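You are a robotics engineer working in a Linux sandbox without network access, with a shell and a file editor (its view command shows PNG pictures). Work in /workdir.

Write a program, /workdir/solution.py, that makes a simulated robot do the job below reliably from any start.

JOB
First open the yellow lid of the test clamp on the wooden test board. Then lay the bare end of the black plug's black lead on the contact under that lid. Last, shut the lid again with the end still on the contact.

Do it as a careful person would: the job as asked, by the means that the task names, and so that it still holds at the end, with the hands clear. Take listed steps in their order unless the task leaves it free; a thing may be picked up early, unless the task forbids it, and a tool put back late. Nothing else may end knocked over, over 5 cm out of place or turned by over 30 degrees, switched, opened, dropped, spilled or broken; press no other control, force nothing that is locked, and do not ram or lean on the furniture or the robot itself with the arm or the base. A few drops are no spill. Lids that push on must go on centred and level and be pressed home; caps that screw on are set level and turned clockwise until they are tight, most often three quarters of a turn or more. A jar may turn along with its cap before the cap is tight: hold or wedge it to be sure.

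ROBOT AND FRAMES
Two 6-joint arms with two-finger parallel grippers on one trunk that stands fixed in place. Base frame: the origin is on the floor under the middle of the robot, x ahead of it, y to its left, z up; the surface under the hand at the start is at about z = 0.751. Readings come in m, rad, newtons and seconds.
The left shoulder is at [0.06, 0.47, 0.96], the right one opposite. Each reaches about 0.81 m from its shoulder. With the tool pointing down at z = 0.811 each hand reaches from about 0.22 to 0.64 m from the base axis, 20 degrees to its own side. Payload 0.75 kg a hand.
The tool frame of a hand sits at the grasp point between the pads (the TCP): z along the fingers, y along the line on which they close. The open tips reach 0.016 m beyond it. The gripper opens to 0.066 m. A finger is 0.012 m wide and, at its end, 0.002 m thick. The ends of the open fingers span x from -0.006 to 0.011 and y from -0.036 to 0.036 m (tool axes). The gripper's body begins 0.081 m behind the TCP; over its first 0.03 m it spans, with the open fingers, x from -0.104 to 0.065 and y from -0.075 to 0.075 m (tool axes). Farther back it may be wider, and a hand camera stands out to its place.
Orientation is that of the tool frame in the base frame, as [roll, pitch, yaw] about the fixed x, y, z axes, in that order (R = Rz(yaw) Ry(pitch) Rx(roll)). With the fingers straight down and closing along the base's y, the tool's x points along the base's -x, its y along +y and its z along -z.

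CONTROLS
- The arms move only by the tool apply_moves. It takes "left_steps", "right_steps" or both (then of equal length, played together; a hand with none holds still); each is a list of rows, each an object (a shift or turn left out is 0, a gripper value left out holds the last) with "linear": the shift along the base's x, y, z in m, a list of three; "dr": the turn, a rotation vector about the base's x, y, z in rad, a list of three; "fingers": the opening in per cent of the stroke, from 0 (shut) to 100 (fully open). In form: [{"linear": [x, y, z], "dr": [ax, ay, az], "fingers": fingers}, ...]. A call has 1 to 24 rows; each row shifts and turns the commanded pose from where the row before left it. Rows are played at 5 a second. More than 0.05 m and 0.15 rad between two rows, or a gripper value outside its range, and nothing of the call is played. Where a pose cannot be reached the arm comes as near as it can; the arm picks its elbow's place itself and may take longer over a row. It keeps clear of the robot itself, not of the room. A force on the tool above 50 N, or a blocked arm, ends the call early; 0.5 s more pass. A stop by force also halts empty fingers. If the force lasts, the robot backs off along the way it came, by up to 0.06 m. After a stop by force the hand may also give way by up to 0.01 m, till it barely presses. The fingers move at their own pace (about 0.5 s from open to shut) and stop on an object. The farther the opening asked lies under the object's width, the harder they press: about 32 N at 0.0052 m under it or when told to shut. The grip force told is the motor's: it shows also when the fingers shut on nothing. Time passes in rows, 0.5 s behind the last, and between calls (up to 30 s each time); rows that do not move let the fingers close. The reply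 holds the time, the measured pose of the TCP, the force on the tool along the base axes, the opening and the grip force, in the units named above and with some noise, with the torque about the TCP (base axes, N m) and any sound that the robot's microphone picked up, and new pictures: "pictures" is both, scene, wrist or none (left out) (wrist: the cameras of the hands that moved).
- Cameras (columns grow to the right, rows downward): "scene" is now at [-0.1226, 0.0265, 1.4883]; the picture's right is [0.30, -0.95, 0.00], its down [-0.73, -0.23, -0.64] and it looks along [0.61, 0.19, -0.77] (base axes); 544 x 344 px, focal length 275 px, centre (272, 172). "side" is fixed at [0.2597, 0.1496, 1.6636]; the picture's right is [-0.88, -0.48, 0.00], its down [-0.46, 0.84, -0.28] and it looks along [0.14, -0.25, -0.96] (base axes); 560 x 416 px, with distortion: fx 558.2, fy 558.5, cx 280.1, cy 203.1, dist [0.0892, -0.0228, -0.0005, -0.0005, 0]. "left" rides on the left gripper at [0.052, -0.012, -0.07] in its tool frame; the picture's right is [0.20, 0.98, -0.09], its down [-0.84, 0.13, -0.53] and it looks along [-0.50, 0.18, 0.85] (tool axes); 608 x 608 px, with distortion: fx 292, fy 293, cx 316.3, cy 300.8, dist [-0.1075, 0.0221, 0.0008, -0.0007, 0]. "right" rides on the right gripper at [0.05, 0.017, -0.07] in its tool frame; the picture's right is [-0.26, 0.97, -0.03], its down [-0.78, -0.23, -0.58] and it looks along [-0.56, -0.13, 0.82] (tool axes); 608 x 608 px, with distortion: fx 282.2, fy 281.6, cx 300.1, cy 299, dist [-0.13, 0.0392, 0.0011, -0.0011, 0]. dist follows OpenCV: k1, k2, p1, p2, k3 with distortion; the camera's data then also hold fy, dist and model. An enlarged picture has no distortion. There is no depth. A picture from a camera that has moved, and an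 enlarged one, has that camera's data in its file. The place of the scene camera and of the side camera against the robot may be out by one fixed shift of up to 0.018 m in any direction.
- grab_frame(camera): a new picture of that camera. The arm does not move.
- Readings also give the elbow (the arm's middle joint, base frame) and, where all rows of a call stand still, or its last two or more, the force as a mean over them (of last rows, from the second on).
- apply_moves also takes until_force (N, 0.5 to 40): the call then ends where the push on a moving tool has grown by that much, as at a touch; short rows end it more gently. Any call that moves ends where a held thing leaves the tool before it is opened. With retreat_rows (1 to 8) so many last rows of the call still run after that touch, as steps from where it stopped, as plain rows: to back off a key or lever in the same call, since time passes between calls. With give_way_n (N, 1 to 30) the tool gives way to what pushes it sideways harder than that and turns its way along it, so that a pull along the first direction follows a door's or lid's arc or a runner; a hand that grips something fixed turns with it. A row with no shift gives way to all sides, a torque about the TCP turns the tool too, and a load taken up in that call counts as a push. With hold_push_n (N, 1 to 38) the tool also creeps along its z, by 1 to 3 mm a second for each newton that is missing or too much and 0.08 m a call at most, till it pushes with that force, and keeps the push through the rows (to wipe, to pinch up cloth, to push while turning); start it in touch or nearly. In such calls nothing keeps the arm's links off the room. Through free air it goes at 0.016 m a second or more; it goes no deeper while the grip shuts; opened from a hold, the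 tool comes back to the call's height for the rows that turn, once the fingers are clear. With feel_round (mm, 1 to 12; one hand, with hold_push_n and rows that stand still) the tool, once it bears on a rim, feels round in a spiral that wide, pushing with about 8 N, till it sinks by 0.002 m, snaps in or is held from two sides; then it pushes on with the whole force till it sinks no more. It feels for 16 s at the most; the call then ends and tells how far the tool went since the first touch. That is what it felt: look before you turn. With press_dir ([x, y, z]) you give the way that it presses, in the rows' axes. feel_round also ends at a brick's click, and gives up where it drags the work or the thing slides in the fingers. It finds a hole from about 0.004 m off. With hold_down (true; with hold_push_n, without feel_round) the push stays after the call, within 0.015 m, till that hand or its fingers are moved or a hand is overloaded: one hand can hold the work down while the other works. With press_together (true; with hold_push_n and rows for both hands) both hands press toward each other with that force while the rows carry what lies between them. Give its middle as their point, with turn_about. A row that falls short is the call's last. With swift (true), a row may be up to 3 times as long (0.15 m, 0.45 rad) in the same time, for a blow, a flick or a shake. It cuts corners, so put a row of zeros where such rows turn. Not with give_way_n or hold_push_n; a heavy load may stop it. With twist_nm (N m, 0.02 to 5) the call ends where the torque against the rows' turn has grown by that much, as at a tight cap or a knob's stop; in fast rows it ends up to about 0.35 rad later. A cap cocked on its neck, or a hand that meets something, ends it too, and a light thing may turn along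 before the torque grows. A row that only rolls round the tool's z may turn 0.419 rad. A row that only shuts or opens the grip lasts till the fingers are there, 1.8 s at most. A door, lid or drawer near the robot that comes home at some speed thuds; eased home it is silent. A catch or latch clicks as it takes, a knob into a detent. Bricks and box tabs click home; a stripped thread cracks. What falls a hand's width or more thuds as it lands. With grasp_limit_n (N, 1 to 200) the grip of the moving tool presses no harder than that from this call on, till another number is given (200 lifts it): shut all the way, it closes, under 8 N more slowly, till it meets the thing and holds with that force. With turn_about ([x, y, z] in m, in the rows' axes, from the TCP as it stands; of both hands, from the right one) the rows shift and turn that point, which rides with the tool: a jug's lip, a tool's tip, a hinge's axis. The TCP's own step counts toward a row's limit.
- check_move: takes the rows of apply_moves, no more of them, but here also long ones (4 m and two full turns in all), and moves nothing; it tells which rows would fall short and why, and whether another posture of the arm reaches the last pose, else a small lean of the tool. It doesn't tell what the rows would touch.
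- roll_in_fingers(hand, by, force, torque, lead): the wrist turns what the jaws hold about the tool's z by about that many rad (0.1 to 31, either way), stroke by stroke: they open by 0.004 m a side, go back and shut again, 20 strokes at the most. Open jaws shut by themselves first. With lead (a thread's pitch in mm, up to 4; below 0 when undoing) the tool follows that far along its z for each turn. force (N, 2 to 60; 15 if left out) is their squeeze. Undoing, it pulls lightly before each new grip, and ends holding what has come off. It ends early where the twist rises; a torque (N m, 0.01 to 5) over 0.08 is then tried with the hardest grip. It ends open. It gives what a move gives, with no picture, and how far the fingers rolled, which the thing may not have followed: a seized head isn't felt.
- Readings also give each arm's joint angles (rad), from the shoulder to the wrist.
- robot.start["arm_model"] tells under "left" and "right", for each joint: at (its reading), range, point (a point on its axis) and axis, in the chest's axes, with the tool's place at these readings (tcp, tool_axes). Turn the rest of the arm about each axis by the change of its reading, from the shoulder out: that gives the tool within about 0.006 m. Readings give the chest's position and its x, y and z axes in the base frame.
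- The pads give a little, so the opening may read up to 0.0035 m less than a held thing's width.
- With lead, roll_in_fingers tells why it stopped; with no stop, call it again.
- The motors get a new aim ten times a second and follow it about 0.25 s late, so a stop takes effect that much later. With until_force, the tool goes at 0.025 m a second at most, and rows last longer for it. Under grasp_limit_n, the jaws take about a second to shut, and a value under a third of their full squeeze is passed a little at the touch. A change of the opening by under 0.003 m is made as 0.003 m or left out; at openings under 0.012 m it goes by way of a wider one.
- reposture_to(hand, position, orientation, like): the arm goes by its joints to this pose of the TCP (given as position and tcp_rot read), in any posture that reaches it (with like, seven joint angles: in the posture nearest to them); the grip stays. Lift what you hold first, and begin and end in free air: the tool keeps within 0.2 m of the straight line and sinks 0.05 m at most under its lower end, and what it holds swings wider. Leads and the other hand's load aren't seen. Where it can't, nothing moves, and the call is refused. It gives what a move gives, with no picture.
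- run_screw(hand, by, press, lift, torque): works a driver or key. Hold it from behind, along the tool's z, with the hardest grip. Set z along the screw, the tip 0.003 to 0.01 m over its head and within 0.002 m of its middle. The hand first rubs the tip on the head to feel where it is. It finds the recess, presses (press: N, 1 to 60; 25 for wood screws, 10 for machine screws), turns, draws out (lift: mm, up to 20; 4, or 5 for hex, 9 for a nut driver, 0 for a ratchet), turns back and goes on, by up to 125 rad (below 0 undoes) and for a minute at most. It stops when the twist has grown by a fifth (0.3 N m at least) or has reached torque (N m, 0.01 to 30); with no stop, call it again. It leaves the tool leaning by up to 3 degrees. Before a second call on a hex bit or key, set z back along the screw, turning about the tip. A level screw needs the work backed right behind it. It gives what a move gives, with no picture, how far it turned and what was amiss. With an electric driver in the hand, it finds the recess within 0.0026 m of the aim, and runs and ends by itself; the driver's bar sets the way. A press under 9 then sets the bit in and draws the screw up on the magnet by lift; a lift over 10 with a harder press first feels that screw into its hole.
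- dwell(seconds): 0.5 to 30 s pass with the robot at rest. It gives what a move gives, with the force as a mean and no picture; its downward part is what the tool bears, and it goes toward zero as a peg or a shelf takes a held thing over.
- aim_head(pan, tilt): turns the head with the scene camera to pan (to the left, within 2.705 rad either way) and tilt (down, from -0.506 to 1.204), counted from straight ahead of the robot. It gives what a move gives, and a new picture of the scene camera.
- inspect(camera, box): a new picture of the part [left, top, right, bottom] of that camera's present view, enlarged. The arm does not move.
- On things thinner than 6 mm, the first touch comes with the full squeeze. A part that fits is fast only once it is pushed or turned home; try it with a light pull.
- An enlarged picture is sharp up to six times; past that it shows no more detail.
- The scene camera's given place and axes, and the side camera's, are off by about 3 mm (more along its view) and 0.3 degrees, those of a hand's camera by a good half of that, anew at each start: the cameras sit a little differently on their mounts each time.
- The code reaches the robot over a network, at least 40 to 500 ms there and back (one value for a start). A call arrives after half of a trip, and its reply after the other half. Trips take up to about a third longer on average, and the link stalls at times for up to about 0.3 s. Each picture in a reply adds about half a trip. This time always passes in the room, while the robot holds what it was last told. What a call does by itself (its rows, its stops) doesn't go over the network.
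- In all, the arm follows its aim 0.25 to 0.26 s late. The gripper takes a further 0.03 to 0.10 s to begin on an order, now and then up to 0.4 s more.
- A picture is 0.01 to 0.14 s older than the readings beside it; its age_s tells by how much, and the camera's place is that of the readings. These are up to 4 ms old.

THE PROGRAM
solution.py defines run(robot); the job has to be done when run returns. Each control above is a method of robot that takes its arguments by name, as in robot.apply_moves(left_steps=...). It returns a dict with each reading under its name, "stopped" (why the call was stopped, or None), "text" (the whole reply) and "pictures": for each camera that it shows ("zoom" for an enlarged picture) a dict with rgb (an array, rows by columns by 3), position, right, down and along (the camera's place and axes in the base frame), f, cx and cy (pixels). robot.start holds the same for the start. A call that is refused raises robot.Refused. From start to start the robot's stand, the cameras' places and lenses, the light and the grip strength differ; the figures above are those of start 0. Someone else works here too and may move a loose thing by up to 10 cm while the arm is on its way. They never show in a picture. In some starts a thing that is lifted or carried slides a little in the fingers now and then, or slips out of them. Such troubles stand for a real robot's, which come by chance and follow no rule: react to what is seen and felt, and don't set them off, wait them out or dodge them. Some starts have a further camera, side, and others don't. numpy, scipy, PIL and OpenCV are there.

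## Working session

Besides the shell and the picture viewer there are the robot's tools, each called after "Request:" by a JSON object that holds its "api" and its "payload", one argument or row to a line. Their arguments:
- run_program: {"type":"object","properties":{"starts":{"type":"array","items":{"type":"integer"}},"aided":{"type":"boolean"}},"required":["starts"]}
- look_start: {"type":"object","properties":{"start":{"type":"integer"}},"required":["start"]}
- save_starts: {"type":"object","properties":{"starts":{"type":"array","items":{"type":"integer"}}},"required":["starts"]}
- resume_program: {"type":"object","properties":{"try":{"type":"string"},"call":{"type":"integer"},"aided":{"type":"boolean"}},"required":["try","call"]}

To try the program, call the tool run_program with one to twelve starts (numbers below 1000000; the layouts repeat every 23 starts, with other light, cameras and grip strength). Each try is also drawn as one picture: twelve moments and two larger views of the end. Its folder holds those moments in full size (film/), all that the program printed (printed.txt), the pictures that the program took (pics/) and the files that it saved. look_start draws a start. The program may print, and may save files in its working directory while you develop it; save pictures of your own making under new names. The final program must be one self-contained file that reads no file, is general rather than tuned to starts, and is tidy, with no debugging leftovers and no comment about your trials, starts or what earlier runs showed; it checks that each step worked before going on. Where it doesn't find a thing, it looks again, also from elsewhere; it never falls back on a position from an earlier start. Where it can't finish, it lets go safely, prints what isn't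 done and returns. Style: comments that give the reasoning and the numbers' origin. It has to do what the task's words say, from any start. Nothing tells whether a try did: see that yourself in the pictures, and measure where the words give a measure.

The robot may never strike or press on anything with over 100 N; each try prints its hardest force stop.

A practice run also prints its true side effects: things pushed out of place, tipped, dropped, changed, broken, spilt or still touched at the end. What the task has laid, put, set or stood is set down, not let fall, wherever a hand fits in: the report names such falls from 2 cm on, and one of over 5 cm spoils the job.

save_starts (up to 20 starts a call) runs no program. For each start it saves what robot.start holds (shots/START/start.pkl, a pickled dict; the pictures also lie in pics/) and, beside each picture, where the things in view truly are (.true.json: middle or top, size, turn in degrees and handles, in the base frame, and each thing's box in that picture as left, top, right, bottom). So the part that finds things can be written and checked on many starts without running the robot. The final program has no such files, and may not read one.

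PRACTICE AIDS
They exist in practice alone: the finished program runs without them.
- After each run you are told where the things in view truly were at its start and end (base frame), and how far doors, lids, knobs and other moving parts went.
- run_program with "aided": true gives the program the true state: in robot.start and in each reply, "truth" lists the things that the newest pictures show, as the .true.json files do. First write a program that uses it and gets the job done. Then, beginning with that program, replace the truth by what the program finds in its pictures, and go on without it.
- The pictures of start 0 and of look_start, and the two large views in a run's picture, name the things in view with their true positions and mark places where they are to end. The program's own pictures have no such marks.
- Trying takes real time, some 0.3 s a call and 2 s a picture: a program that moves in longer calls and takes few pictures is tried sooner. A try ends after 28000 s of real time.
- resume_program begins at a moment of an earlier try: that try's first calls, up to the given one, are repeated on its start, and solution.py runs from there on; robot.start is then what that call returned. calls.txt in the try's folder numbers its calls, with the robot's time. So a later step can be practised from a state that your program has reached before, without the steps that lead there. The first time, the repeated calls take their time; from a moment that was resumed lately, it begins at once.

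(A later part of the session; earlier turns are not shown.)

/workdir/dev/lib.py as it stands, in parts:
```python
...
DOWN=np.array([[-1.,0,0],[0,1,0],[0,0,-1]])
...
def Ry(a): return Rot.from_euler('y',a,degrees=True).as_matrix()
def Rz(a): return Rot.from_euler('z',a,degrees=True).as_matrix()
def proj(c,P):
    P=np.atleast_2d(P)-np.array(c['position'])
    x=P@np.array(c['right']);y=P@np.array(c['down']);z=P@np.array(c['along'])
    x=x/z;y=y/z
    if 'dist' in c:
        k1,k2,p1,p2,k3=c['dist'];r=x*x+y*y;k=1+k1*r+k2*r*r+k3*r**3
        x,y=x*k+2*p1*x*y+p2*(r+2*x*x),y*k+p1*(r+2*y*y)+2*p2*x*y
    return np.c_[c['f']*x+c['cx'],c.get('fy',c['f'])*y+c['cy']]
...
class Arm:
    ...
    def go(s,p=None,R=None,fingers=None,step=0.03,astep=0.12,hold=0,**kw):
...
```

View /workdir/dev/m1.png

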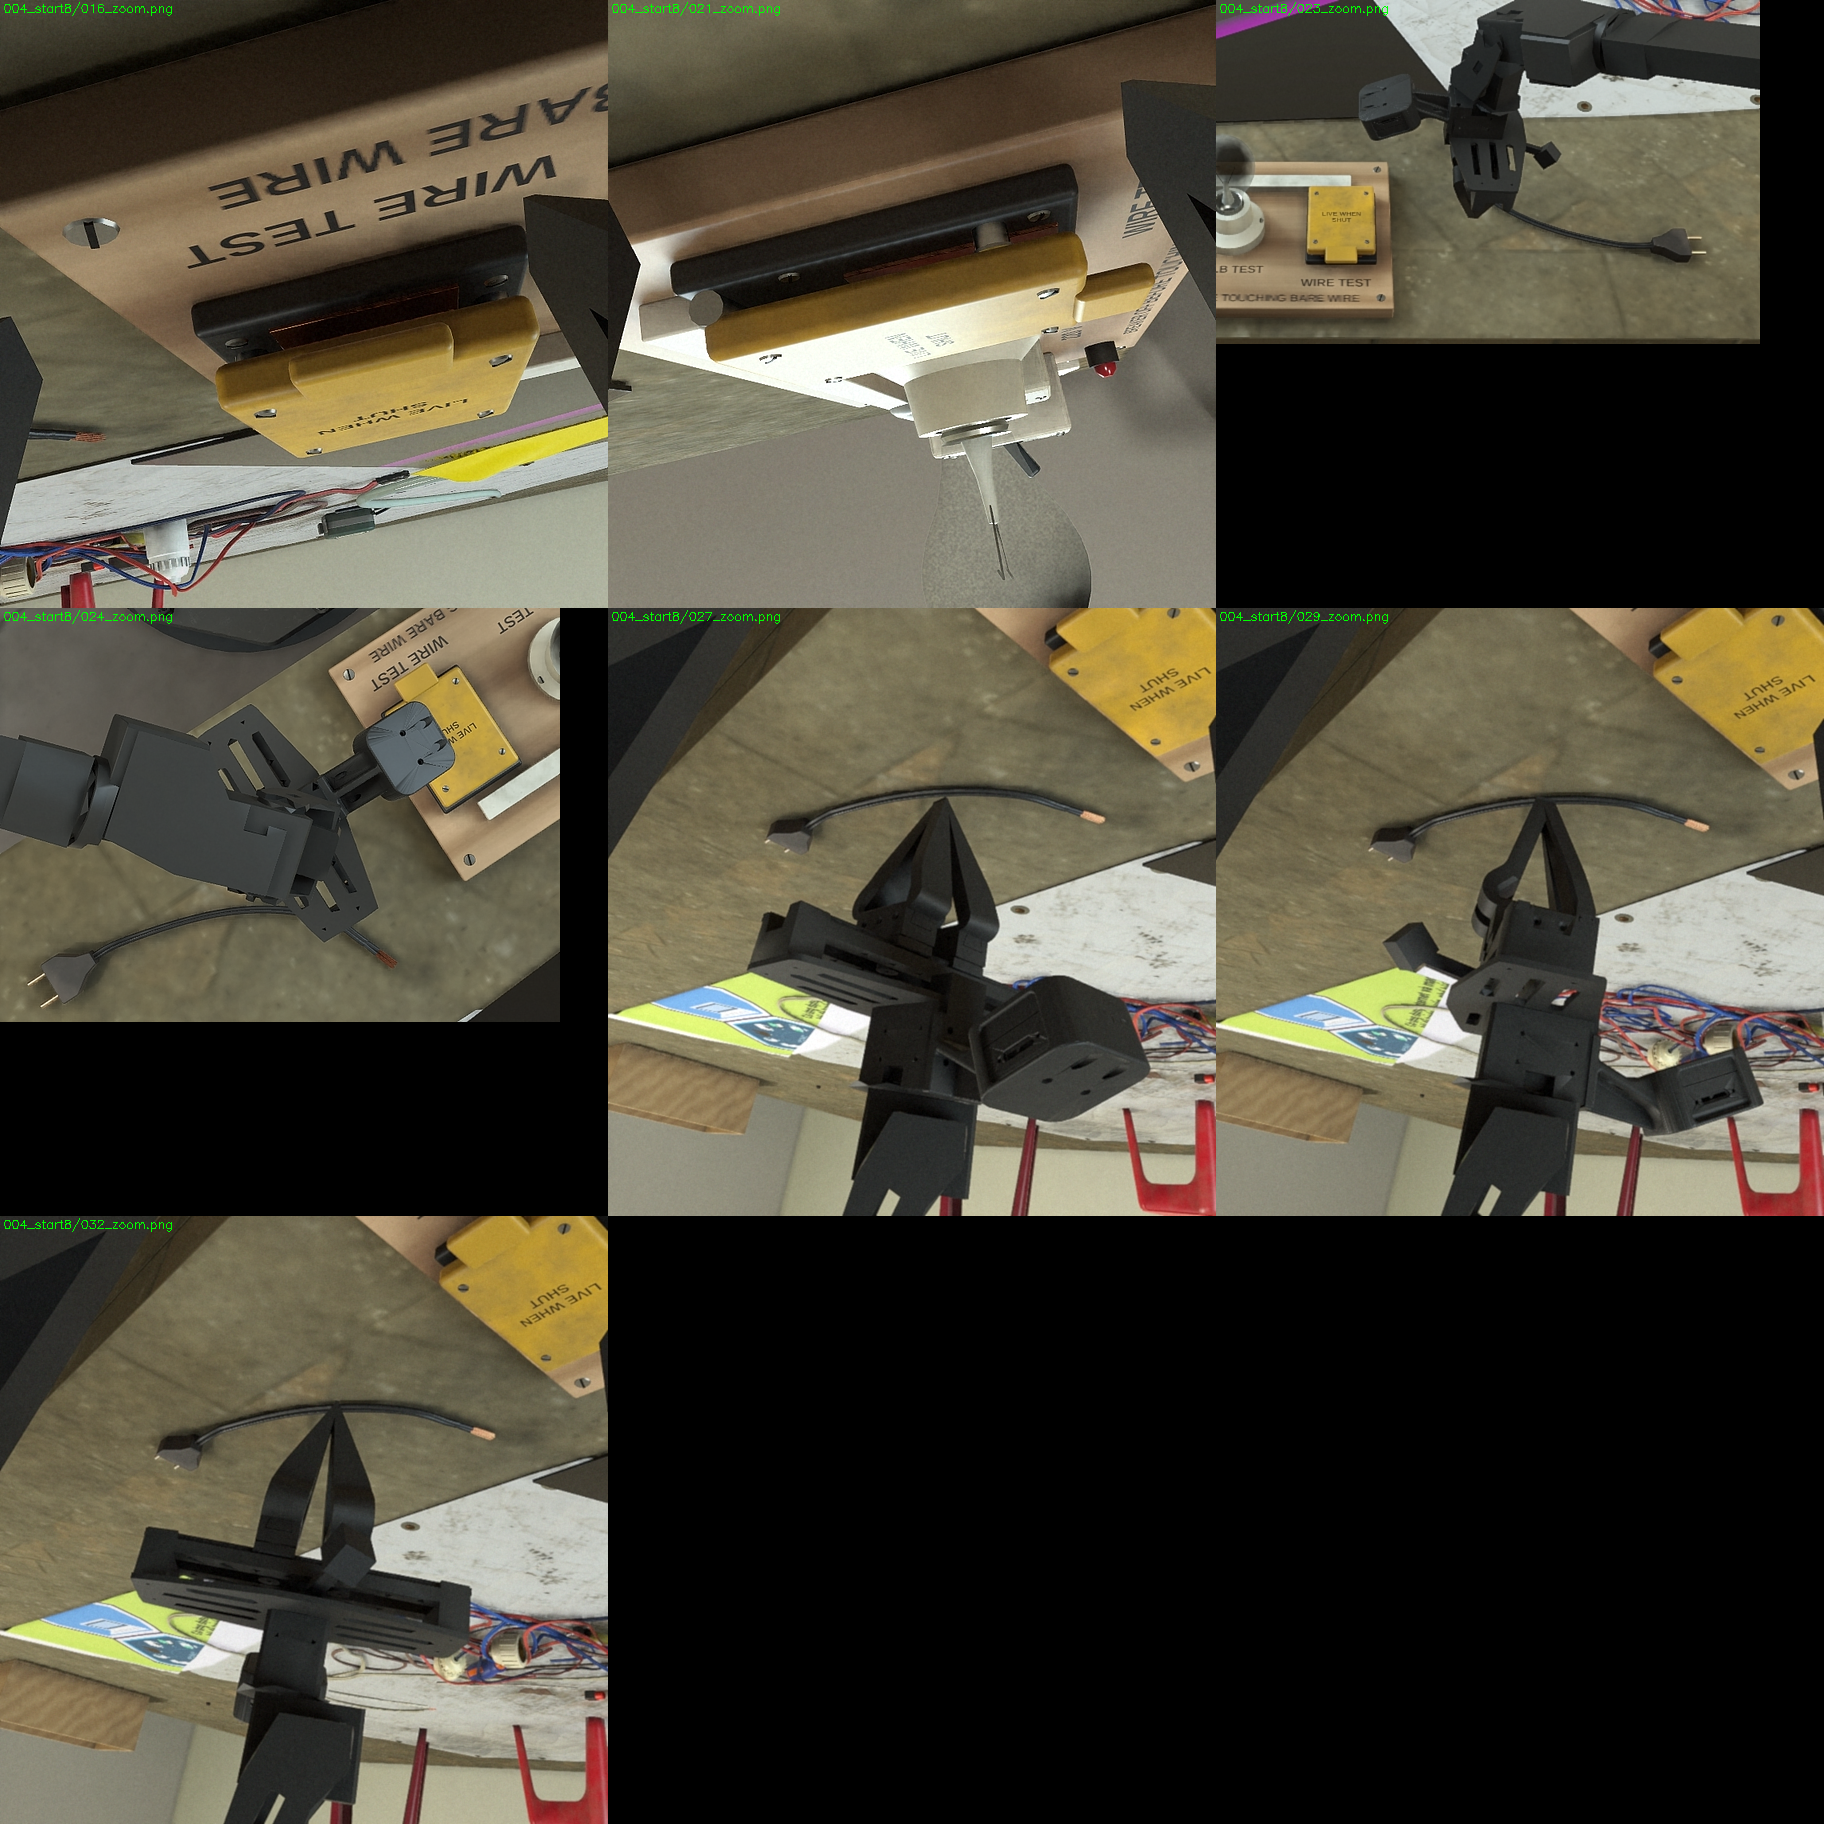

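```bash
cd /workdir; cat > dev/util.py <<'E'
import sys; sys.path.insert(0,'/workdir/dev'); sys.path.insert(0,'/workdir')
from lib import *
def load(f):
    f=f.replace('.png','')
    c=json.load(open(f+'.json'))
    for k in ('position','right','down','along','dist'):
        if k in c: c[k]=np.array(c[k],float)
    c['rgb']=cv2.imread(f+'.png')[:,:,::-1].copy()
    return c
def rect(c,O,ex,ey,xr,yr,res):
    # rows: x from high to low; columns: y from high to low
    xs=np.arange(xr[1],xr[0],-res);ys=np.arange(yr[1],yr[0],-res)
    X,Y=np.meshgrid(xs,ys,indexing='ij')
    P=O+X.reshape(-1,1)*ex+Y.reshape(-1,1)*ey
    uv=proj(c,P).astype(np.float32)-0.5
    return cv2.remap(c['rgb'],uv[:,0].reshape(X.shape),uv[:,1].reshape(X.shape),cv2.INTER_CUBIC)
def grid(im,xr,yr,res,step=0.01):
    im=im.copy();o=im.copy()
    for x in np.arange(np.ceil(xr[0]/step)*step,xr[1],step):
        r=int(round((xr[1]-x)/res));cv2.line(o,(0,r),(im.shape[1],r),(0,255,255),1)
    for y in np.arange(np.ceil(yr[0]/step)*step,yr[1],step):
        r=int(round((yr[1]-y)/res));cv2.line(o,(r,0),(r,im.shape[0]),(0,255,255),1)
    im=cv2.addWeighted(im,0.7,o,0.3,0)
    for x in np.arange(np.ceil(xr[0]/step)*step,xr[1],step):
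        r=int(round((xr[1]-x)/res));cv2.putText(im,'%d'%round(x*1000),(0,r),0,0.4,(255,255,255),1)
    for y in np.arange(np.ceil(yr[0]/step)*step,yr[1],step):
        r=int(round((yr[1]-y)/res));cv2.putText(im,'%d'%round(y*1000),(r,10),0,0.4,(255,255,255),1)
    return im
def save(f,im): cv2.imwrite(f,im[:,:,::-1] if im.ndim==3 else im)
def tile(ims,cols):
    ims=[i if i.ndim==3 else np.dstack([i]*3) for i in ims]
    h=max(i.shape[0] for i in ims);w=max(i.shape[1] for i in ims)
    M=np.zeros(((len(ims)+cols-1)//cols*h,cols*w,3),np.uint8)
    for k,i in enumerate(ims): M[k//cols*h:k//cols*h+i.shape[0],k%cols*w:k%cols*w+i.shape[1]]=i
    return M
E
cat > dev/t1.py <<'E'
from util import *
P='runs/004_start8/pics/'
def g(f,s=1.5):
    im=cv2.resize(load(P+f)['rgb'],None,fx=s,fy=s,interpolation=cv2.INTER_CUBIC)
    return im
save('dev/m1.png',tile([g('004_zoom'),g('010_zoom'),g('008_zoom'),g('011_zoom')],2))
E
python3 dev/t1.py
```

```text
(no output)
```

View /workdir/dev/m1.png

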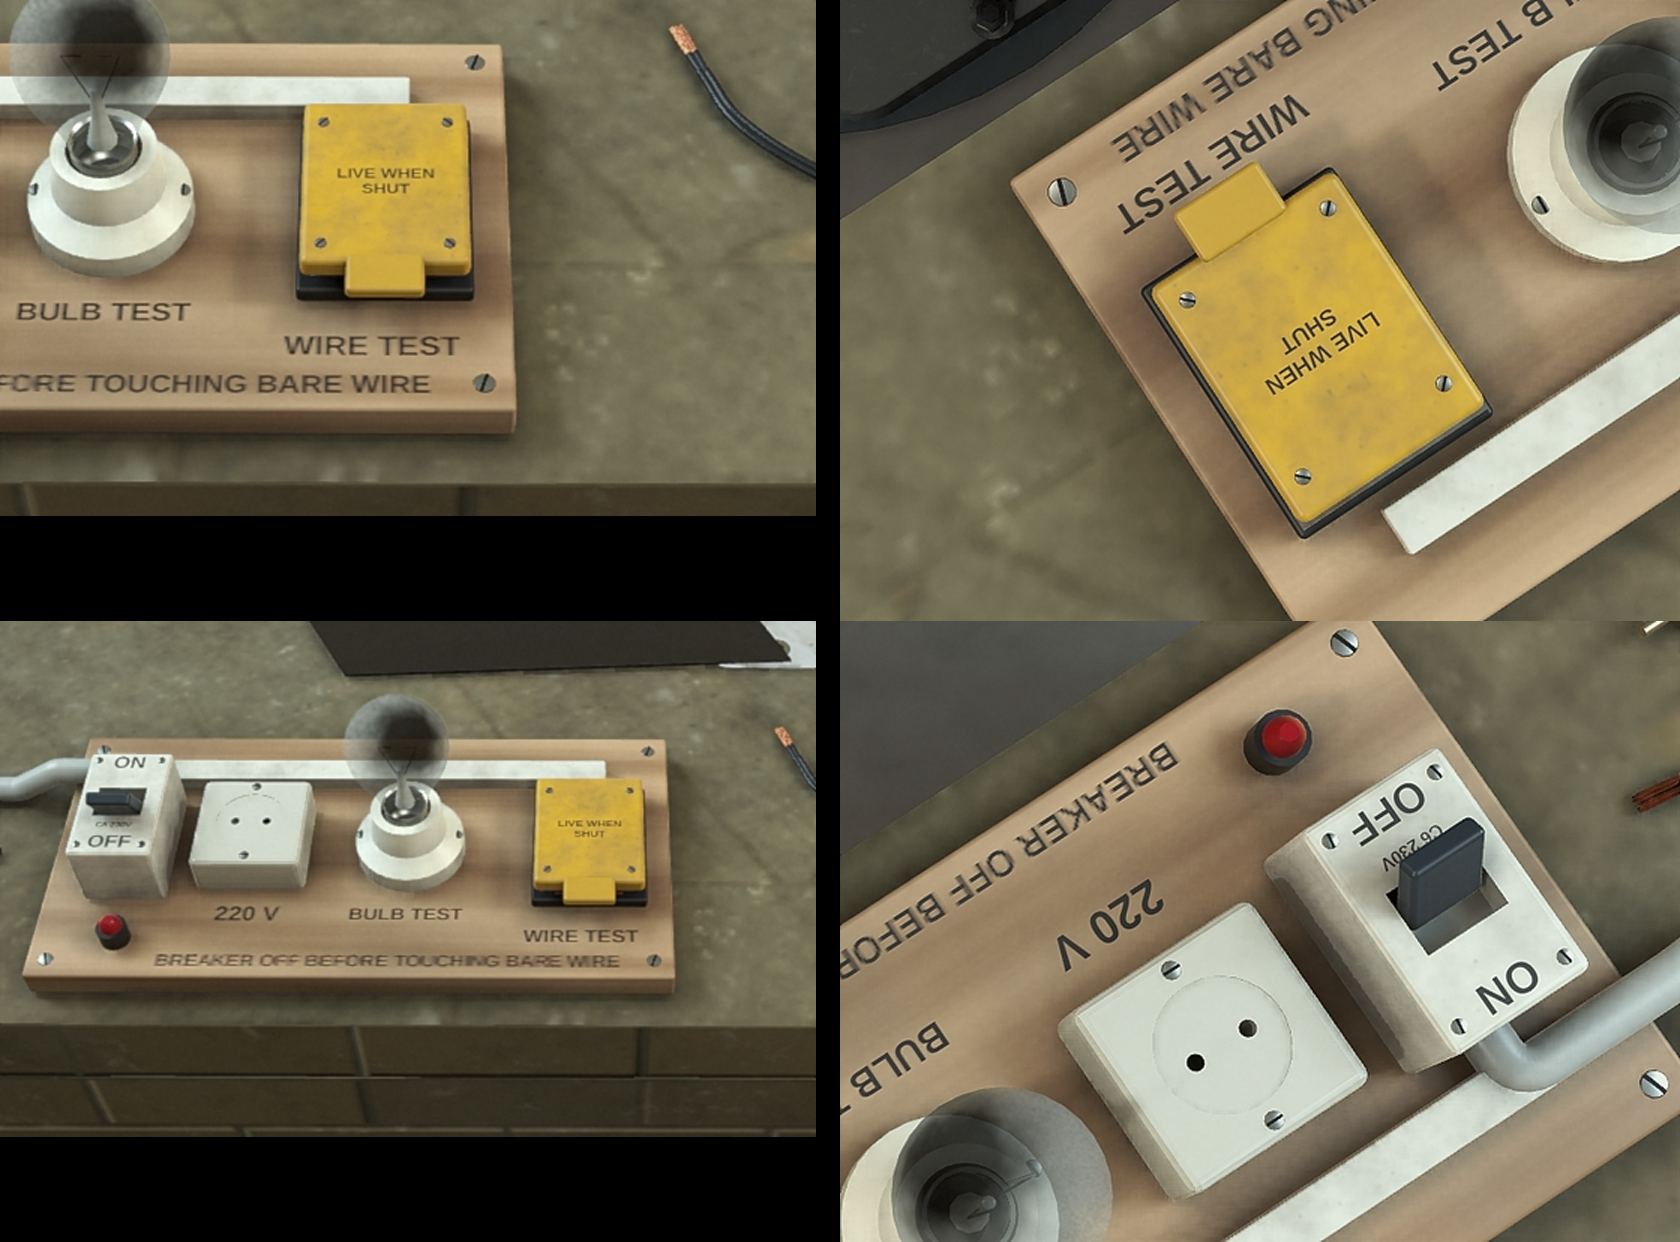

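```bash
cd /workdir; cat > dev/ba.py <<'E'
from util import *
from scipy.optimize import least_squares
P='runs/004_start8/pics/'
obs={
'004_zoom':('scene',(0,0),1.5,dict(sFR=(484,383),sBR=(474.5,62),lFL=(320.5,243),lFR=(450,243),lBL=(323,122),lBR=(447,122),cFR=(516,409),cBR=(502,45),tB=(409,77),bFR=(515,432))),
'010_zoom':('side',(840,0),1.5,dict(sFR=(1061,191),lFR=(1187,300),lFL=(1328,208),lBR=(1302,477),lBL=(1444,383.5),cFR=(1010,182),tB=(1412,554))),
'008_zoom':('scene',(0,621),1.5,dict(sFR=(654,960),sBR=(648,751),sFL=(45,959),sBL=(104,750),lFL=(547,869),lFR=(631,869),lBL=(549,790),lBR=(630,790),kB=(257,787),kF=(243.5,855),hL=(235,821),hR=(266,821))),
'011_zoom':('side',(840,621),1.5,dict(sFL=(1344,643),sBL=(1654,1084),kF=(1171,970),kB=(1274,1120),hL=(1247,1028),hR=(1196,1062))),
'016_zoom':('h1',(0,0),1,dict(sFR=(91,233),lFR=(265,413),lFL=(501,360),lBR=(314,451),lBL=(486,413))),
'021_zoom':('h2',(608,0),1,dict(lFR=(1046,293),lBR=(770,358),lBL=(833,380),lFL=(1050,331))),
}
O=np.array([0.491,-0.011,0.746])
cams={k:load(P+k) for k in obs}
names=sorted({n for o in obs.values() for n in o[3]});G=['scene','side','h1','h2']
def ray(c,uv): return c['along']+c['right']*(uv[0]-c['cx'])/c['f']+c['down']*(uv[1]-c['cy'])/c.get('fy',c['f'])
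X0={}
for k,(g,o,s,d) in obs.items():
    for n,uv in d.items():
        d[n]=(np.array(uv)-o+0.5)/s
        if n not in X0:
            r=ray(cams[k],d[n]);X0[n]=cams[k]['position']+r*(0.775-cams[k]['position'][2])/r[2]
def adj(c,p):
    c=dict(c);R=Rot.from_rotvec(p[3:]).as_matrix();c['position']=c['position']+p[:3]
    for k in('right','down','along'):c[k]=R@c[k]
    return c
def res(x):
    X=dict(zip(names,x[24:].reshape(-1,3)));C=dict(zip(G,x[:24].reshape(4,6)));r=[]
    for k,(g,o,s,d) in obs.items():
        c=adj(cams[k],C[g])
        for n,uv in d.items(): r+=list((proj(c,X[n])[0]-uv)/(0.5 if s>1 else 1))
    for g in G[:2]: r+=list(C[g][:3]/0.01)+list(C[g][3:]/0.005)
    for g in G[2:]: r+=list(C[g][:3]/0.02)+list(C[g][3:]/0.1)
    for n in('sBR','sFL','sBL'): r.append((X[n][2]-X['sFR'][2])/1e-4)
    for n in('lBR','lFL','lBL'): r.append((X[n][2]-X['lFR'][2])/1e-4)
    r.append((X['cBR'][2]-X['cFR'][2])/1e-4);r+=list((X['bFR']-X['cFR'])[:2]/1e-4)
    r.append((X['bFR'][2]-O[2])/5e-4);r.append(((X['lFR'][1]+X['lFL'][1])/2-O[1])/5e-4)
    r.append((X['sFR'][0]-X['sFL'][0])/1e-4)
    return np.array(r)
s=least_squares(res,np.r_[np.zeros(24),np.concatenate([X0[n] for n in names])],x_scale=0.001)
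print(np.sqrt(np.mean(s.fun**2)))
for n,x in zip(names,s.x[24:].reshape(-1,3)):print(n,((x-O)*1000).round(1))
for g,p in zip(G,s.x[:24].reshape(4,6)):print(g,(p[:3]*1000).round(1),np.degrees(p[3:]).round(2))
C=dict(zip(G,s.x[:24].reshape(4,6)))
pickle.dump({k:adj(cams[k],C[obs[k][0]]) for k in obs},open('dev/ba.pkl','wb'))
E
python3 dev/ba.py; cat runs/004_start8/pics/016_zoom.json
```

```text
0.3105456246744006
bFR [-128.8  -50.2    0. ]
cBR [ 61.8 -50.6  15.8]
cFR [-128.8  -50.2   15.8]
hL [-33.7 216.6  44.3]
hR [-33.6 197.8  44.2]
kB [ -6.3 207.2  44.7]
kF [-60.9 207.3  44.8]
lBL [-5.1 25.4 41. ]
lBR [ -5.1 -25.3  41. ]
lFL [-68.   25.3  41. ]
lFR [-67.9 -25.2  41. ]
sBL [ 50.3 321.1  17.1]
sBR [ 50.5 -38.4  17.1]
sFL [-117.6  321.1   17.1]
sFR [-117.7  -38.3   17.1]
tB [33.  -9.7 26.6]
scene [ -5.7 -10.9  -5.1] [-0.02  0.07  0.11]
side [ 2.8 -7.8 -0.3] [0.01 0.05 0.36]
h1 [ 2.3 -9.3 -3. ] [ 0.13  2.61 -1.48]
h2 [ 9.4 -8.4  2.1] [ 0.82 -0.07 -2.75]
{"position": [0.2648, 0.0039, 0.8254], "right": [0.1285, 0.9729, 0.1922], "down": [0.202, -0.2155, 0.9554], "along": [0.9709, -0.084, -0.2242], "f": 760.8, "cx": 318.0, "cy": 362.8, "age_s": 0.041}
```

```bash
cd /workdir; sed -i "s|    r.append((X\['sFR'\]\[0\]-X\['sFL'\]\[0\])/1e-4)|&;r.append((X['sFL'][1]-X['sFR'][1]-0.356)/1e-4);r.append((X['sFR'][0]-O[0]+0.120)/1e-4)|" dev/ba.py; python3 dev/ba.py; cat > dev/t1.py <<'E'
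from util import *
C=pickle.load(open('dev/ba.pkl','rb'));O=np.array([0.491,-0.011,0.746]);ex,ey,ez=np.eye(3)
res=0.00015
def G(c,o,a,b,xr,yr): return grid(rect(C[c],O+o,a,b,xr,yr,res),xr,yr,res)
a=G('010_zoom',ez*0.040,ey,ex,(-.045,.045),(-.11,.02))
b=G('010_zoom',ez*0.024,ey,ex,(-.045,.045),(-.11,.02))
c=G('021_zoom',ey*-0.032,ez,ex,(-.005,.06),(-.11,.02))
d=G('016_zoom',ex*-0.078,ez,ey,(-.005,.06),(-.06,.06))
save('dev/m1.png',tile([a,b,c,d],2))
E
python3 dev/t1.py
```

```text
0.3253189264184145
bFR [-1.31e+02 -4.98e+01  1.00e-01]
cBR [ 57.8 -50.1  15.8]
cFR [-131.   -49.8   15.8]
hL [-36.8 214.6  43.9]
hR [-36.7 195.9  43.9]
kB [ -9.7 205.3  44.4]
kF [-63.7 205.3  44.5]
lBL [-8.5 25.2 40.7]
lBR [ -8.5 -25.   40.7]
lFL [-70.8  25.1  40.7]
lFR [-70.7 -25.   40.7]
sBL [ 46.4 318.1  17.1]
sBR [ 46.6 -38.1  17.1]
sFL [-120.   318.1   17.1]
sFR [-120.   -38.    17.1]
tB [29.2 -9.7 26.5]
scene [ -3.3 -10.6 -11.7] [-0.03  0.08  0.1 ]
side [ 0.2 -6.9 -8.8] [-0.01  0.08  0.36]
h1 [ 0.9 -9.4 -3.6] [ 0.13  2.61 -1.48]
h2 [ 6.6 -6.7  1.5] [ 0.82 -0.07 -2.74]
```

View /workdir/dev/m1.png

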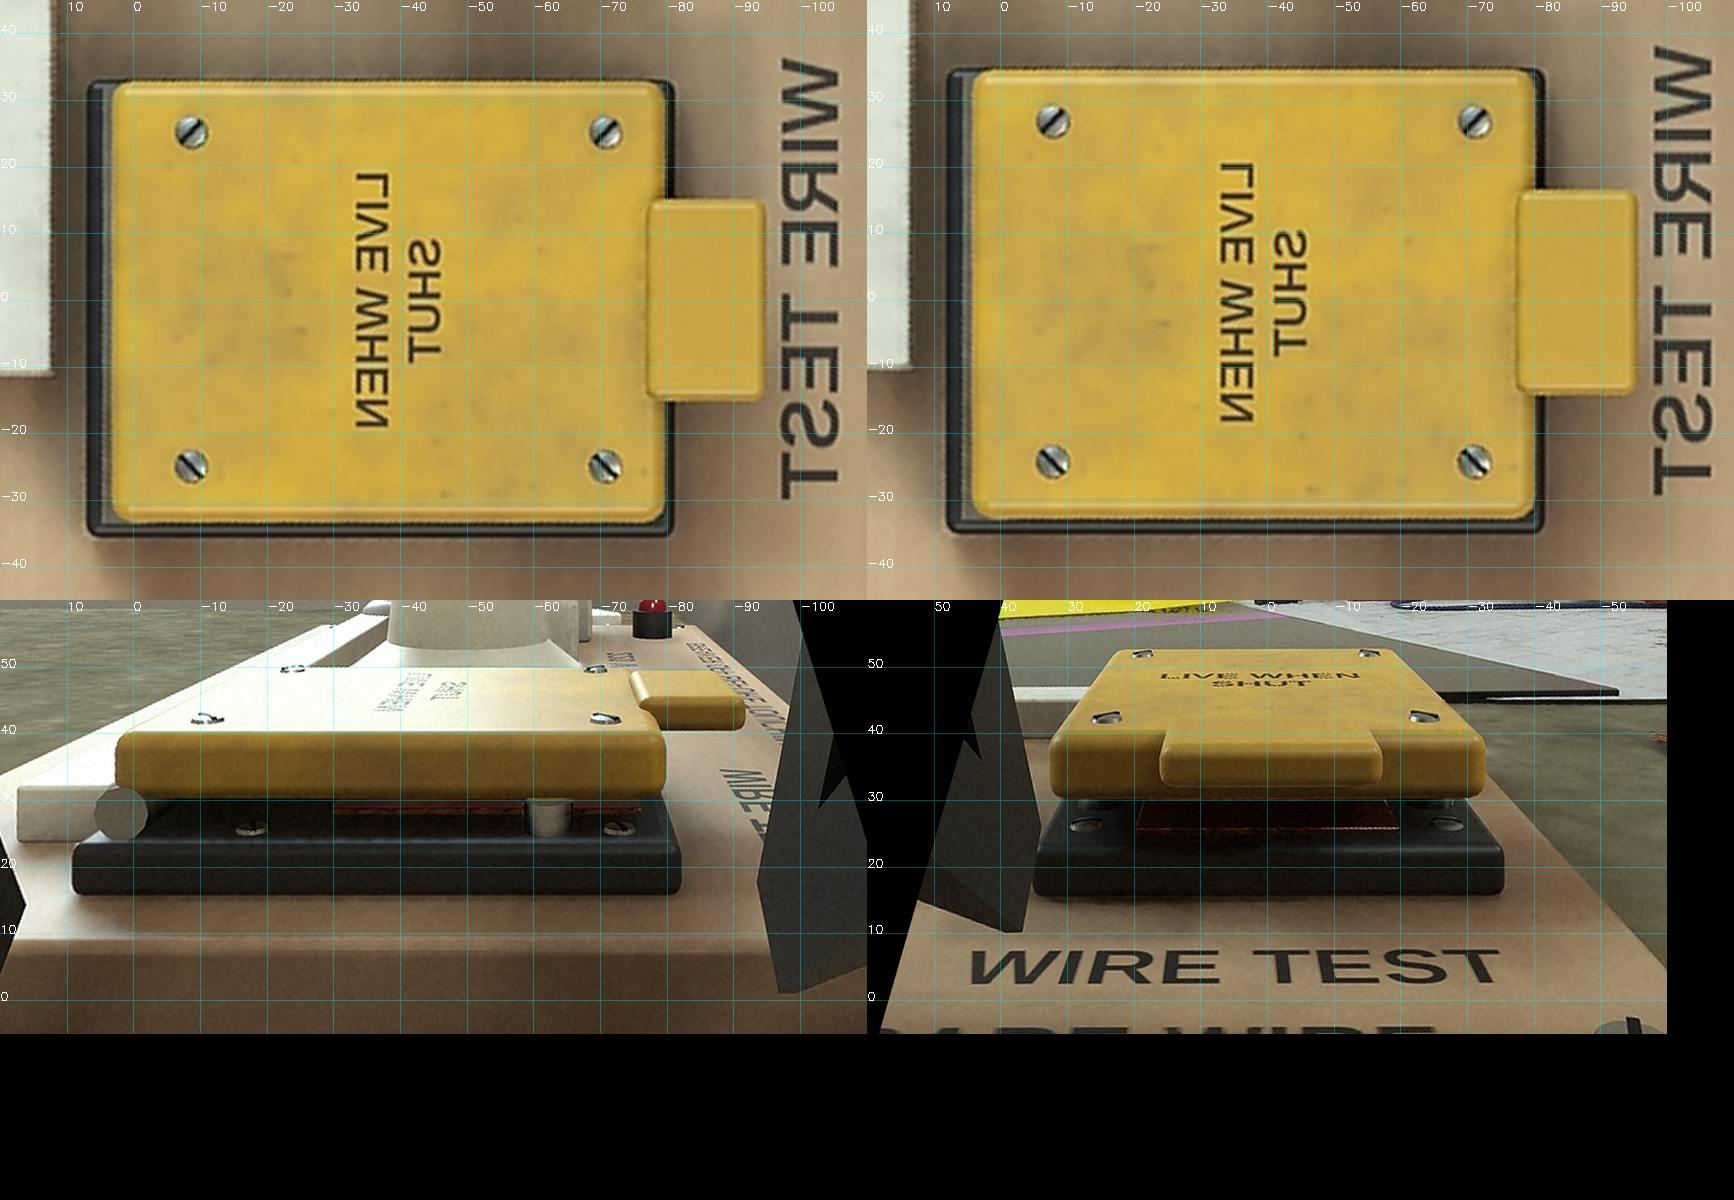

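```bash
cd /workdir; cat > dev/e3.py <<'E'
def run(robot):
    R=Arm(robot,'right');rng=np.random.default_rng(0)
    log=[]
    def rec(r): log.append(dict(cp=R.cp.copy(),cR=R.cR.copy(),r={k:v for k,v in r.items() if k not in('pictures','text','truth')}))
    rec(robot.start)
    for yaw,pitch,p0 in ((20,30,[0.52,-0.17,0.86]),(80,35,[0.44,-0.08,0.88]),(30,10,[0.4,-0.25,0.9])):
        R0=Rz(yaw)@Ry(-pitch)@DOWN;p0=np.array(p0)
        rec(R.go(p0,R0));rec(robot.dwell(seconds=1));rec(robot.dwell(seconds=3))
        for ax in range(3):
            for d in [4,8,12,16,20,24,28,24,20,16,12,8,4,0]:
                rec(R.go(p0+np.eye(3)[ax]*d/1000,R0))
            rec(robot.dwell(seconds=3))
        for i in range(10):
            rec(R.go(p0+rng.uniform(-.03,.03,3),Rot.from_rotvec(rng.uniform(-.1,.1,3)).as_matrix()@R0,step=0.01))
    print(robot.check_move(right_steps=[dict(linear=[0.0,0,0.01])]))
    print(robot.check_move(right_steps=[dict(linear=[0.4,0,0.0])]))
    pickle.dump(log,open('log.pkl','wb'))
E
cat dev/lib.py dev/e3.py > solution.py
```

```text
(no output)
```

Request:
{"api": "run_program", "payload": {
  "starts": [0,31]
}}

```text
start 0: the program ran to its end; ended at 203 s after 176 calls; force stops 0; side effects: none; picture: runs/005_start0/film.png
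truly, at the start (base frame, m): test clamp lid middle [0.462, -0.013, 0.797], turned to 12.8 degrees (shut 0.0, open 100.0); black lead end middle [0.583, -0.134, 0.752], turned 26.0 degrees; test clamp contact top [0.447, -0.014, 0.778], turned -84.0 degrees; black plug lead middle [0.511, -0.224, 0.754]; blackened bulb middle [0.453, 0.097, 0.84], turned -84.0 degrees; black plug middle [0.488, -0.353, 0.758], turned -174.0 degrees; breaker switch middle [0.429, 0.265, 0.82], turned to -28.0 degrees (shut -28.0, open 28.0); white lead end middle [0.436, 0.373, 0.752], turned -92.0 degrees; white plug middle [0.376, 0.41, 0.758], turned -174.0 degrees
truly, at the end (base frame, m): test clamp lid middle [0.462, -0.013, 0.797], turned to 12.8 degrees (shut 0.0, open 100.0); black lead end middle [0.583, -0.134, 0.752], turned 26.0 degrees; test clamp contact top [0.447, -0.014, 0.778], turned -84.0 degrees; black plug lead middle [0.511, -0.224, 0.754]; black plug middle [0.488, -0.353, 0.758], turned -174.0 degrees; blackened bulb middle [0.453, 0.097, 0.84], turned -84.0 degrees; breaker switch middle [0.429, 0.265, 0.82], turned to -28.0 degrees (shut -28.0, open 28.0); white lead end middle [0.436, 0.373, 0.752], turned -92.0 degrees; white plug middle [0.376, 0.41, 0.758], turned -174.0 degrees
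truly, parts that move: test clamp lid turns from 0 (shut) to 100 (open) degrees: 12.8 at the start, 12.8 to 12.8 on the way, 12.8 at the end; breaker switch turns from -28 (shut) to 28 (open) degrees: -28 at the start, -28 to -28 on the way, -28 at the end

right t 177.4 cmd [ 0.4   -0.25   0.928] err [-3.4 -1.2 -9.3] rot [-0.2  1.8  0.2] F [ -0.1   1.2 -10.1] w 0.066 None
right t 178.2 cmd [ 0.4   -0.25   0.924] err [-2.5 -0.7 -4.8] rot [-0.1  1.7  0.2] F [ 8.3  6.2 -2.3] w 0.066 None
right t 179.0 cmd [ 0.4  -0.25  0.92] err [-1.1  0.5 -0.8] rot [0.3 1.2 0.1] F [11.   8.   0.6] w 0.066 None
right t 179.8 cmd [ 0.4   -0.25   0.916] err [-1.1  0.5  1.4] rot [0.5 0.9 0.2] F [8.3 6.5 3.2] w 0.066 None
right t 180.6 cmd [ 0.4   -0.25   0.912] err [-1.1  0.2  3.4] rot [0.7 0.6 0.2] F [6.1 5.6 3. ] w 0.066 None
right t 181.4 cmd [ 0.4   -0.25   0.908] err [-0.4  0.3  6.1] rot [0.8 0.4 0.2] F [4.  3.7 5.1] w 0.066 None
right t 182.2 cmd [ 0.4   -0.25   0.904] err [-0.9  0.2  7.5] rot [0.9 0.2 0.2] F [3.6 3.1 5.6] w 0.066 None
right t 182.9 cmd [ 0.4  -0.25  0.9 ] err [-0.3  0.4  9.5] rot [ 1.1 -0.2  0.2] F [0.9 0.7 8. ] w 0.066 None
right t 187.7 cmd [ 0.3907 -0.2542  0.928 ] err [ 1.6 -0.7 -3.9] rot [ 0.4  1.2 -0.1] F [13.1  7.3 -4.6] w 0.066 None
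right t 189.7 cmd [ 0.4233 -0.2664  0.8775] err [-4.3 -2.3  5.1] rot [ 0.8  0.6 -0.2] F [-12.2  -6.7   1.7] w 0.066 None
right t 190.9 cmd [ 0.4186 -0.2464  0.8873] err [-1.1 -3.8  5.7] rot [ 1.   0.1 -0.4] F [-13.   -7.3  -1.3] w 0.066 None
right t 192.1 cmd [ 0.4275 -0.2578  0.9032] err [-4.5 -0.9 -4.3] rot [0.1 1.2 0.4] F [-5.1 -1.9 -7.1] w 0.066 None
right t 194.1 cmd [ 0.3944 -0.2254  0.8726] err [-2.1 -2.5 -5.4] rot [-0.2  1.7 -0.3] F [11.   8.  -3.9] w 0.066 None
right t 195.7 cmd [ 0.3706 -0.2581  0.8747] err [-1.9  0.2 -2.5] rot [-0.   1.7  0.3] F [12.2  9.  -3.9] w 0.066 None
right t 197.8 cmd [ 0.4266 -0.2724  0.9219] err [-3.1  0.1  4.5] rot [1.2 0.2 0.1] F [-12.8  -6.7  -2.8] w 0.066 None
right t 199.6 cmd [ 0.3993 -0.2214  0.9165] err [ 0.7 -2.3  7.7] rot [ 0.8  0.5 -0.2] F [1.8 0.8 5.4] w 0.066 None
right t 201.2 cmd [ 0.4229 -0.2494  0.8907] err [-0.3  0.6  9.9] rot [ 0.9 -0.1  0.1] F [1.1 1.  7.5] w 0.066 None
right t 202.4 cmd [ 0.4228 -0.2313  0.9101] err [-1.8 -2.2  5. ] rot [ 0.9 -0.  -0.4] F [-13.5  -6.9  -2.3] w 0.066 None
{'stopped': None, 'text': 'every row is in reach', 'every row is in reach': '', 'pictures': {}}
{'stopped': None, 'text': 'right hand would fall short: row 1 (row 1: the arm is stretched; short by 0.2 m and 0.0 rad; no clear posture reaches the last pose from here)', 'right hand would fall short': 'row 1 (row 1: the arm is stretched; short by 0.2 m and 0.0 rad; no clear posture reaches the last pose from here)', 'pictures': {}}

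start 31: the program ran to its end; ended at 206 s after 176 calls; force stops 0; side effects: none; picture: runs/005_start31/film.png
truly, at the start (base frame, m): test clamp lid middle [0.449, -0.011, 0.783], turned to -0.0 degrees (shut 0.0, open 100.0); black lead end middle [0.56, -0.144, 0.748], turned 20.0 degrees; test clamp contact top [0.436, -0.011, 0.773], turned -90.0 degrees; black plug lead middle [0.479, -0.226, 0.749]; blackened bulb middle [0.454, 0.099, 0.835], turned -90.0 degrees; black plug middle [0.442, -0.352, 0.753], turned 180.0 degrees; breaker switch middle [0.448, 0.269, 0.815], turned to -28.0 degrees (shut -28.0, open 28.0); white lead end middle [0.466, 0.375, 0.748], turned -98.0 degrees; white plug middle [0.41, 0.418, 0.753], turned 180.0 degrees
truly, at the end (base frame, m): test clamp lid middle [0.449, -0.011, 0.783], turned to -0.0 degrees (shut 0.0, open 100.0); black lead end middle [0.56, -0.144, 0.748], turned 20.0 degrees; test clamp contact top [0.436, -0.011, 0.773], turned -90.0 degrees; black plug lead middle [0.479, -0.226, 0.749]; black plug middle [0.442, -0.352, 0.753], turned 180.0 degrees; blackened bulb middle [0.454, 0.099, 0.835], turned -90.0 degrees; breaker switch middle [0.448, 0.269, 0.815], turned to -28.0 degrees (shut -28.0, open 28.0); white lead end middle [0.466, 0.375, 0.748], turned -98.0 degrees; white plug middle [0.41, 0.418, 0.753], turned 180.0 degrees
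truly, parts that move: test clamp lid turns from 0 (shut) to 100 (open) degrees: -0 at the start, -0 to -0 on the way, -0 at the end; breaker switch turns from -28 (shut) to 28 (open) degrees: -28 at the start, -28 to -28 on the way, -28 at the end; lighter key slides from 0 (shut) to 4 (open) mm: -0 at the start, -0 to -0 on the way, -0 at the end
 t 180.5 cmd [ 0.4   -0.25   0.928] err [-4.2 -2.  -9.5] rot [-0.4  2.   0.1] F [-0.6  0.9 -9.8] w 0.0661 None
right t 181.3 cmd [ 0.4   -0.25   0.924] err [-3.5 -1.7 -5. ] rot [-0.3  1.8  0.1] F [ 2.2  2.9 -3.7] w 0.0661 None
right t 182.1 cmd [ 0.4  -0.25  0.92] err [-1.5 -0.2 -0.7] rot [0.1 1.1 0.1] F [7.8 5.9 1.2] w 0.0661 None
right t 182.9 cmd [ 0.4   -0.25   0.916] err [-0.5  0.5  2.4] rot [0.3 0.7 0.1] F [7.6 6.9 3.7] w 0.0661 None
right t 183.7 cmd [ 0.4   -0.25   0.912] err [-0.9  0.   4.4] rot [0.5 0.6 0. ] F [7.2 4.9 3.6] w 0.0661 None
right t 184.5 cmd [ 0.4   -0.25   0.908] err [-0.6  0.3  6.5] rot [0.7 0.3 0. ] F [4.9 3.9 4.6] w 0.0661 None
right t 185.3 cmd [ 0.4   -0.25   0.904] err [0.  0.6 9.6] rot [ 0.9 -0.2  0. ] F [1.5 1.3 6.6] w 0.0661 None
right t 186.1 cmd [ 0.4  -0.25  0.9 ] err [-0.2  0.5 10.3] rot [ 0.9 -0.2  0. ] F [1.5 0.8 7.7] w 0.0661 None
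right t 190.9 cmd [ 0.3907 -0.2542  0.928 ] err [ 1.1 -0.3 -4.3] rot [-0.   1.1  0. ] F [14.1  8.9 -3.2] w 0.0661 None
right t 193.0 cmd [ 0.4233 -0.2664  0.8775] err [-2.7 -2.2  6.8] rot [0.8 0.2 0.2] F [-13.8  -6.6  -0.1] w 0.0661 None
right t 194.2 cmd [ 0.4186 -0.2464  0.8873] err [-1.  -3.1  5.5] rot [ 0.9  0.1 -0.2] F [-13.3  -9.1  -1.3] w 0.0661 None
right t 195.4 cmd [ 0.4275 -0.2578  0.9032] err [-4.8 -0.5 -6. ] rot [-0.2  1.2  0.5] F [-3.7 -1.5 -6.6] w 0.0661 None
right t 197.2 cmd [ 0.3944 -0.2254  0.8726] err [-1.  -3.3 -5.3] rot [-0.4  1.7 -0.4] F [14.5  9.6 -3.7] w 0.0661 None
right t 198.8 cmd [ 0.3706 -0.2581  0.8747] err [-2.7 -0.1 -2.6] rot [0.  1.7 0.2] F [12.5  9.7 -3.2] w 0.0661 None
right t 201.0 cmd [ 0.4266 -0.2724  0.9219] err [-3.5  0.2  5.1] rot [1.1 0.4 0. ] F [-13.2  -6.9  -2.6] w 0.0661 None
right t 202.8 cmd [ 0.3993 -0.2214  0.9165] err [ 1.6 -1.7  8. ] rot [0.7 0.  0. ] F [3.7 2.5 6.2] w 0.0661 None
right t 204.4 cmd [ 0.4229 -0.2494  0.8907] err [-1.   1.7  9.3] rot [ 0.6 -0.3  0.2] F [1.1 1.8 7.3] w 0.0661 None
right t 205.6 cmd [ 0.4228 -0.2313  0.9101] err [-3.7 -1.   4.6] rot [ 0.9 -0.  -0.2] F [-13.5  -5.9  -1.9] w 0.0661 None
{'stopped': None, 'text': 'every row is in reach', 'every row is in reach': '', 'pictures': {}}
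{'stopped': None, 'text': 'right hand would fall short: row 1 (row 1: the arm is stretched; short by 0.2 m and 0.0 rad; no clear posture reaches the last pose from here)', 'right hand would fall short': 'row 1 (row 1: the arm is stretched; short by 0.2 m and 0.0 rad; no clear posture reaches the last pose from here)', 'pictures': {}}
```

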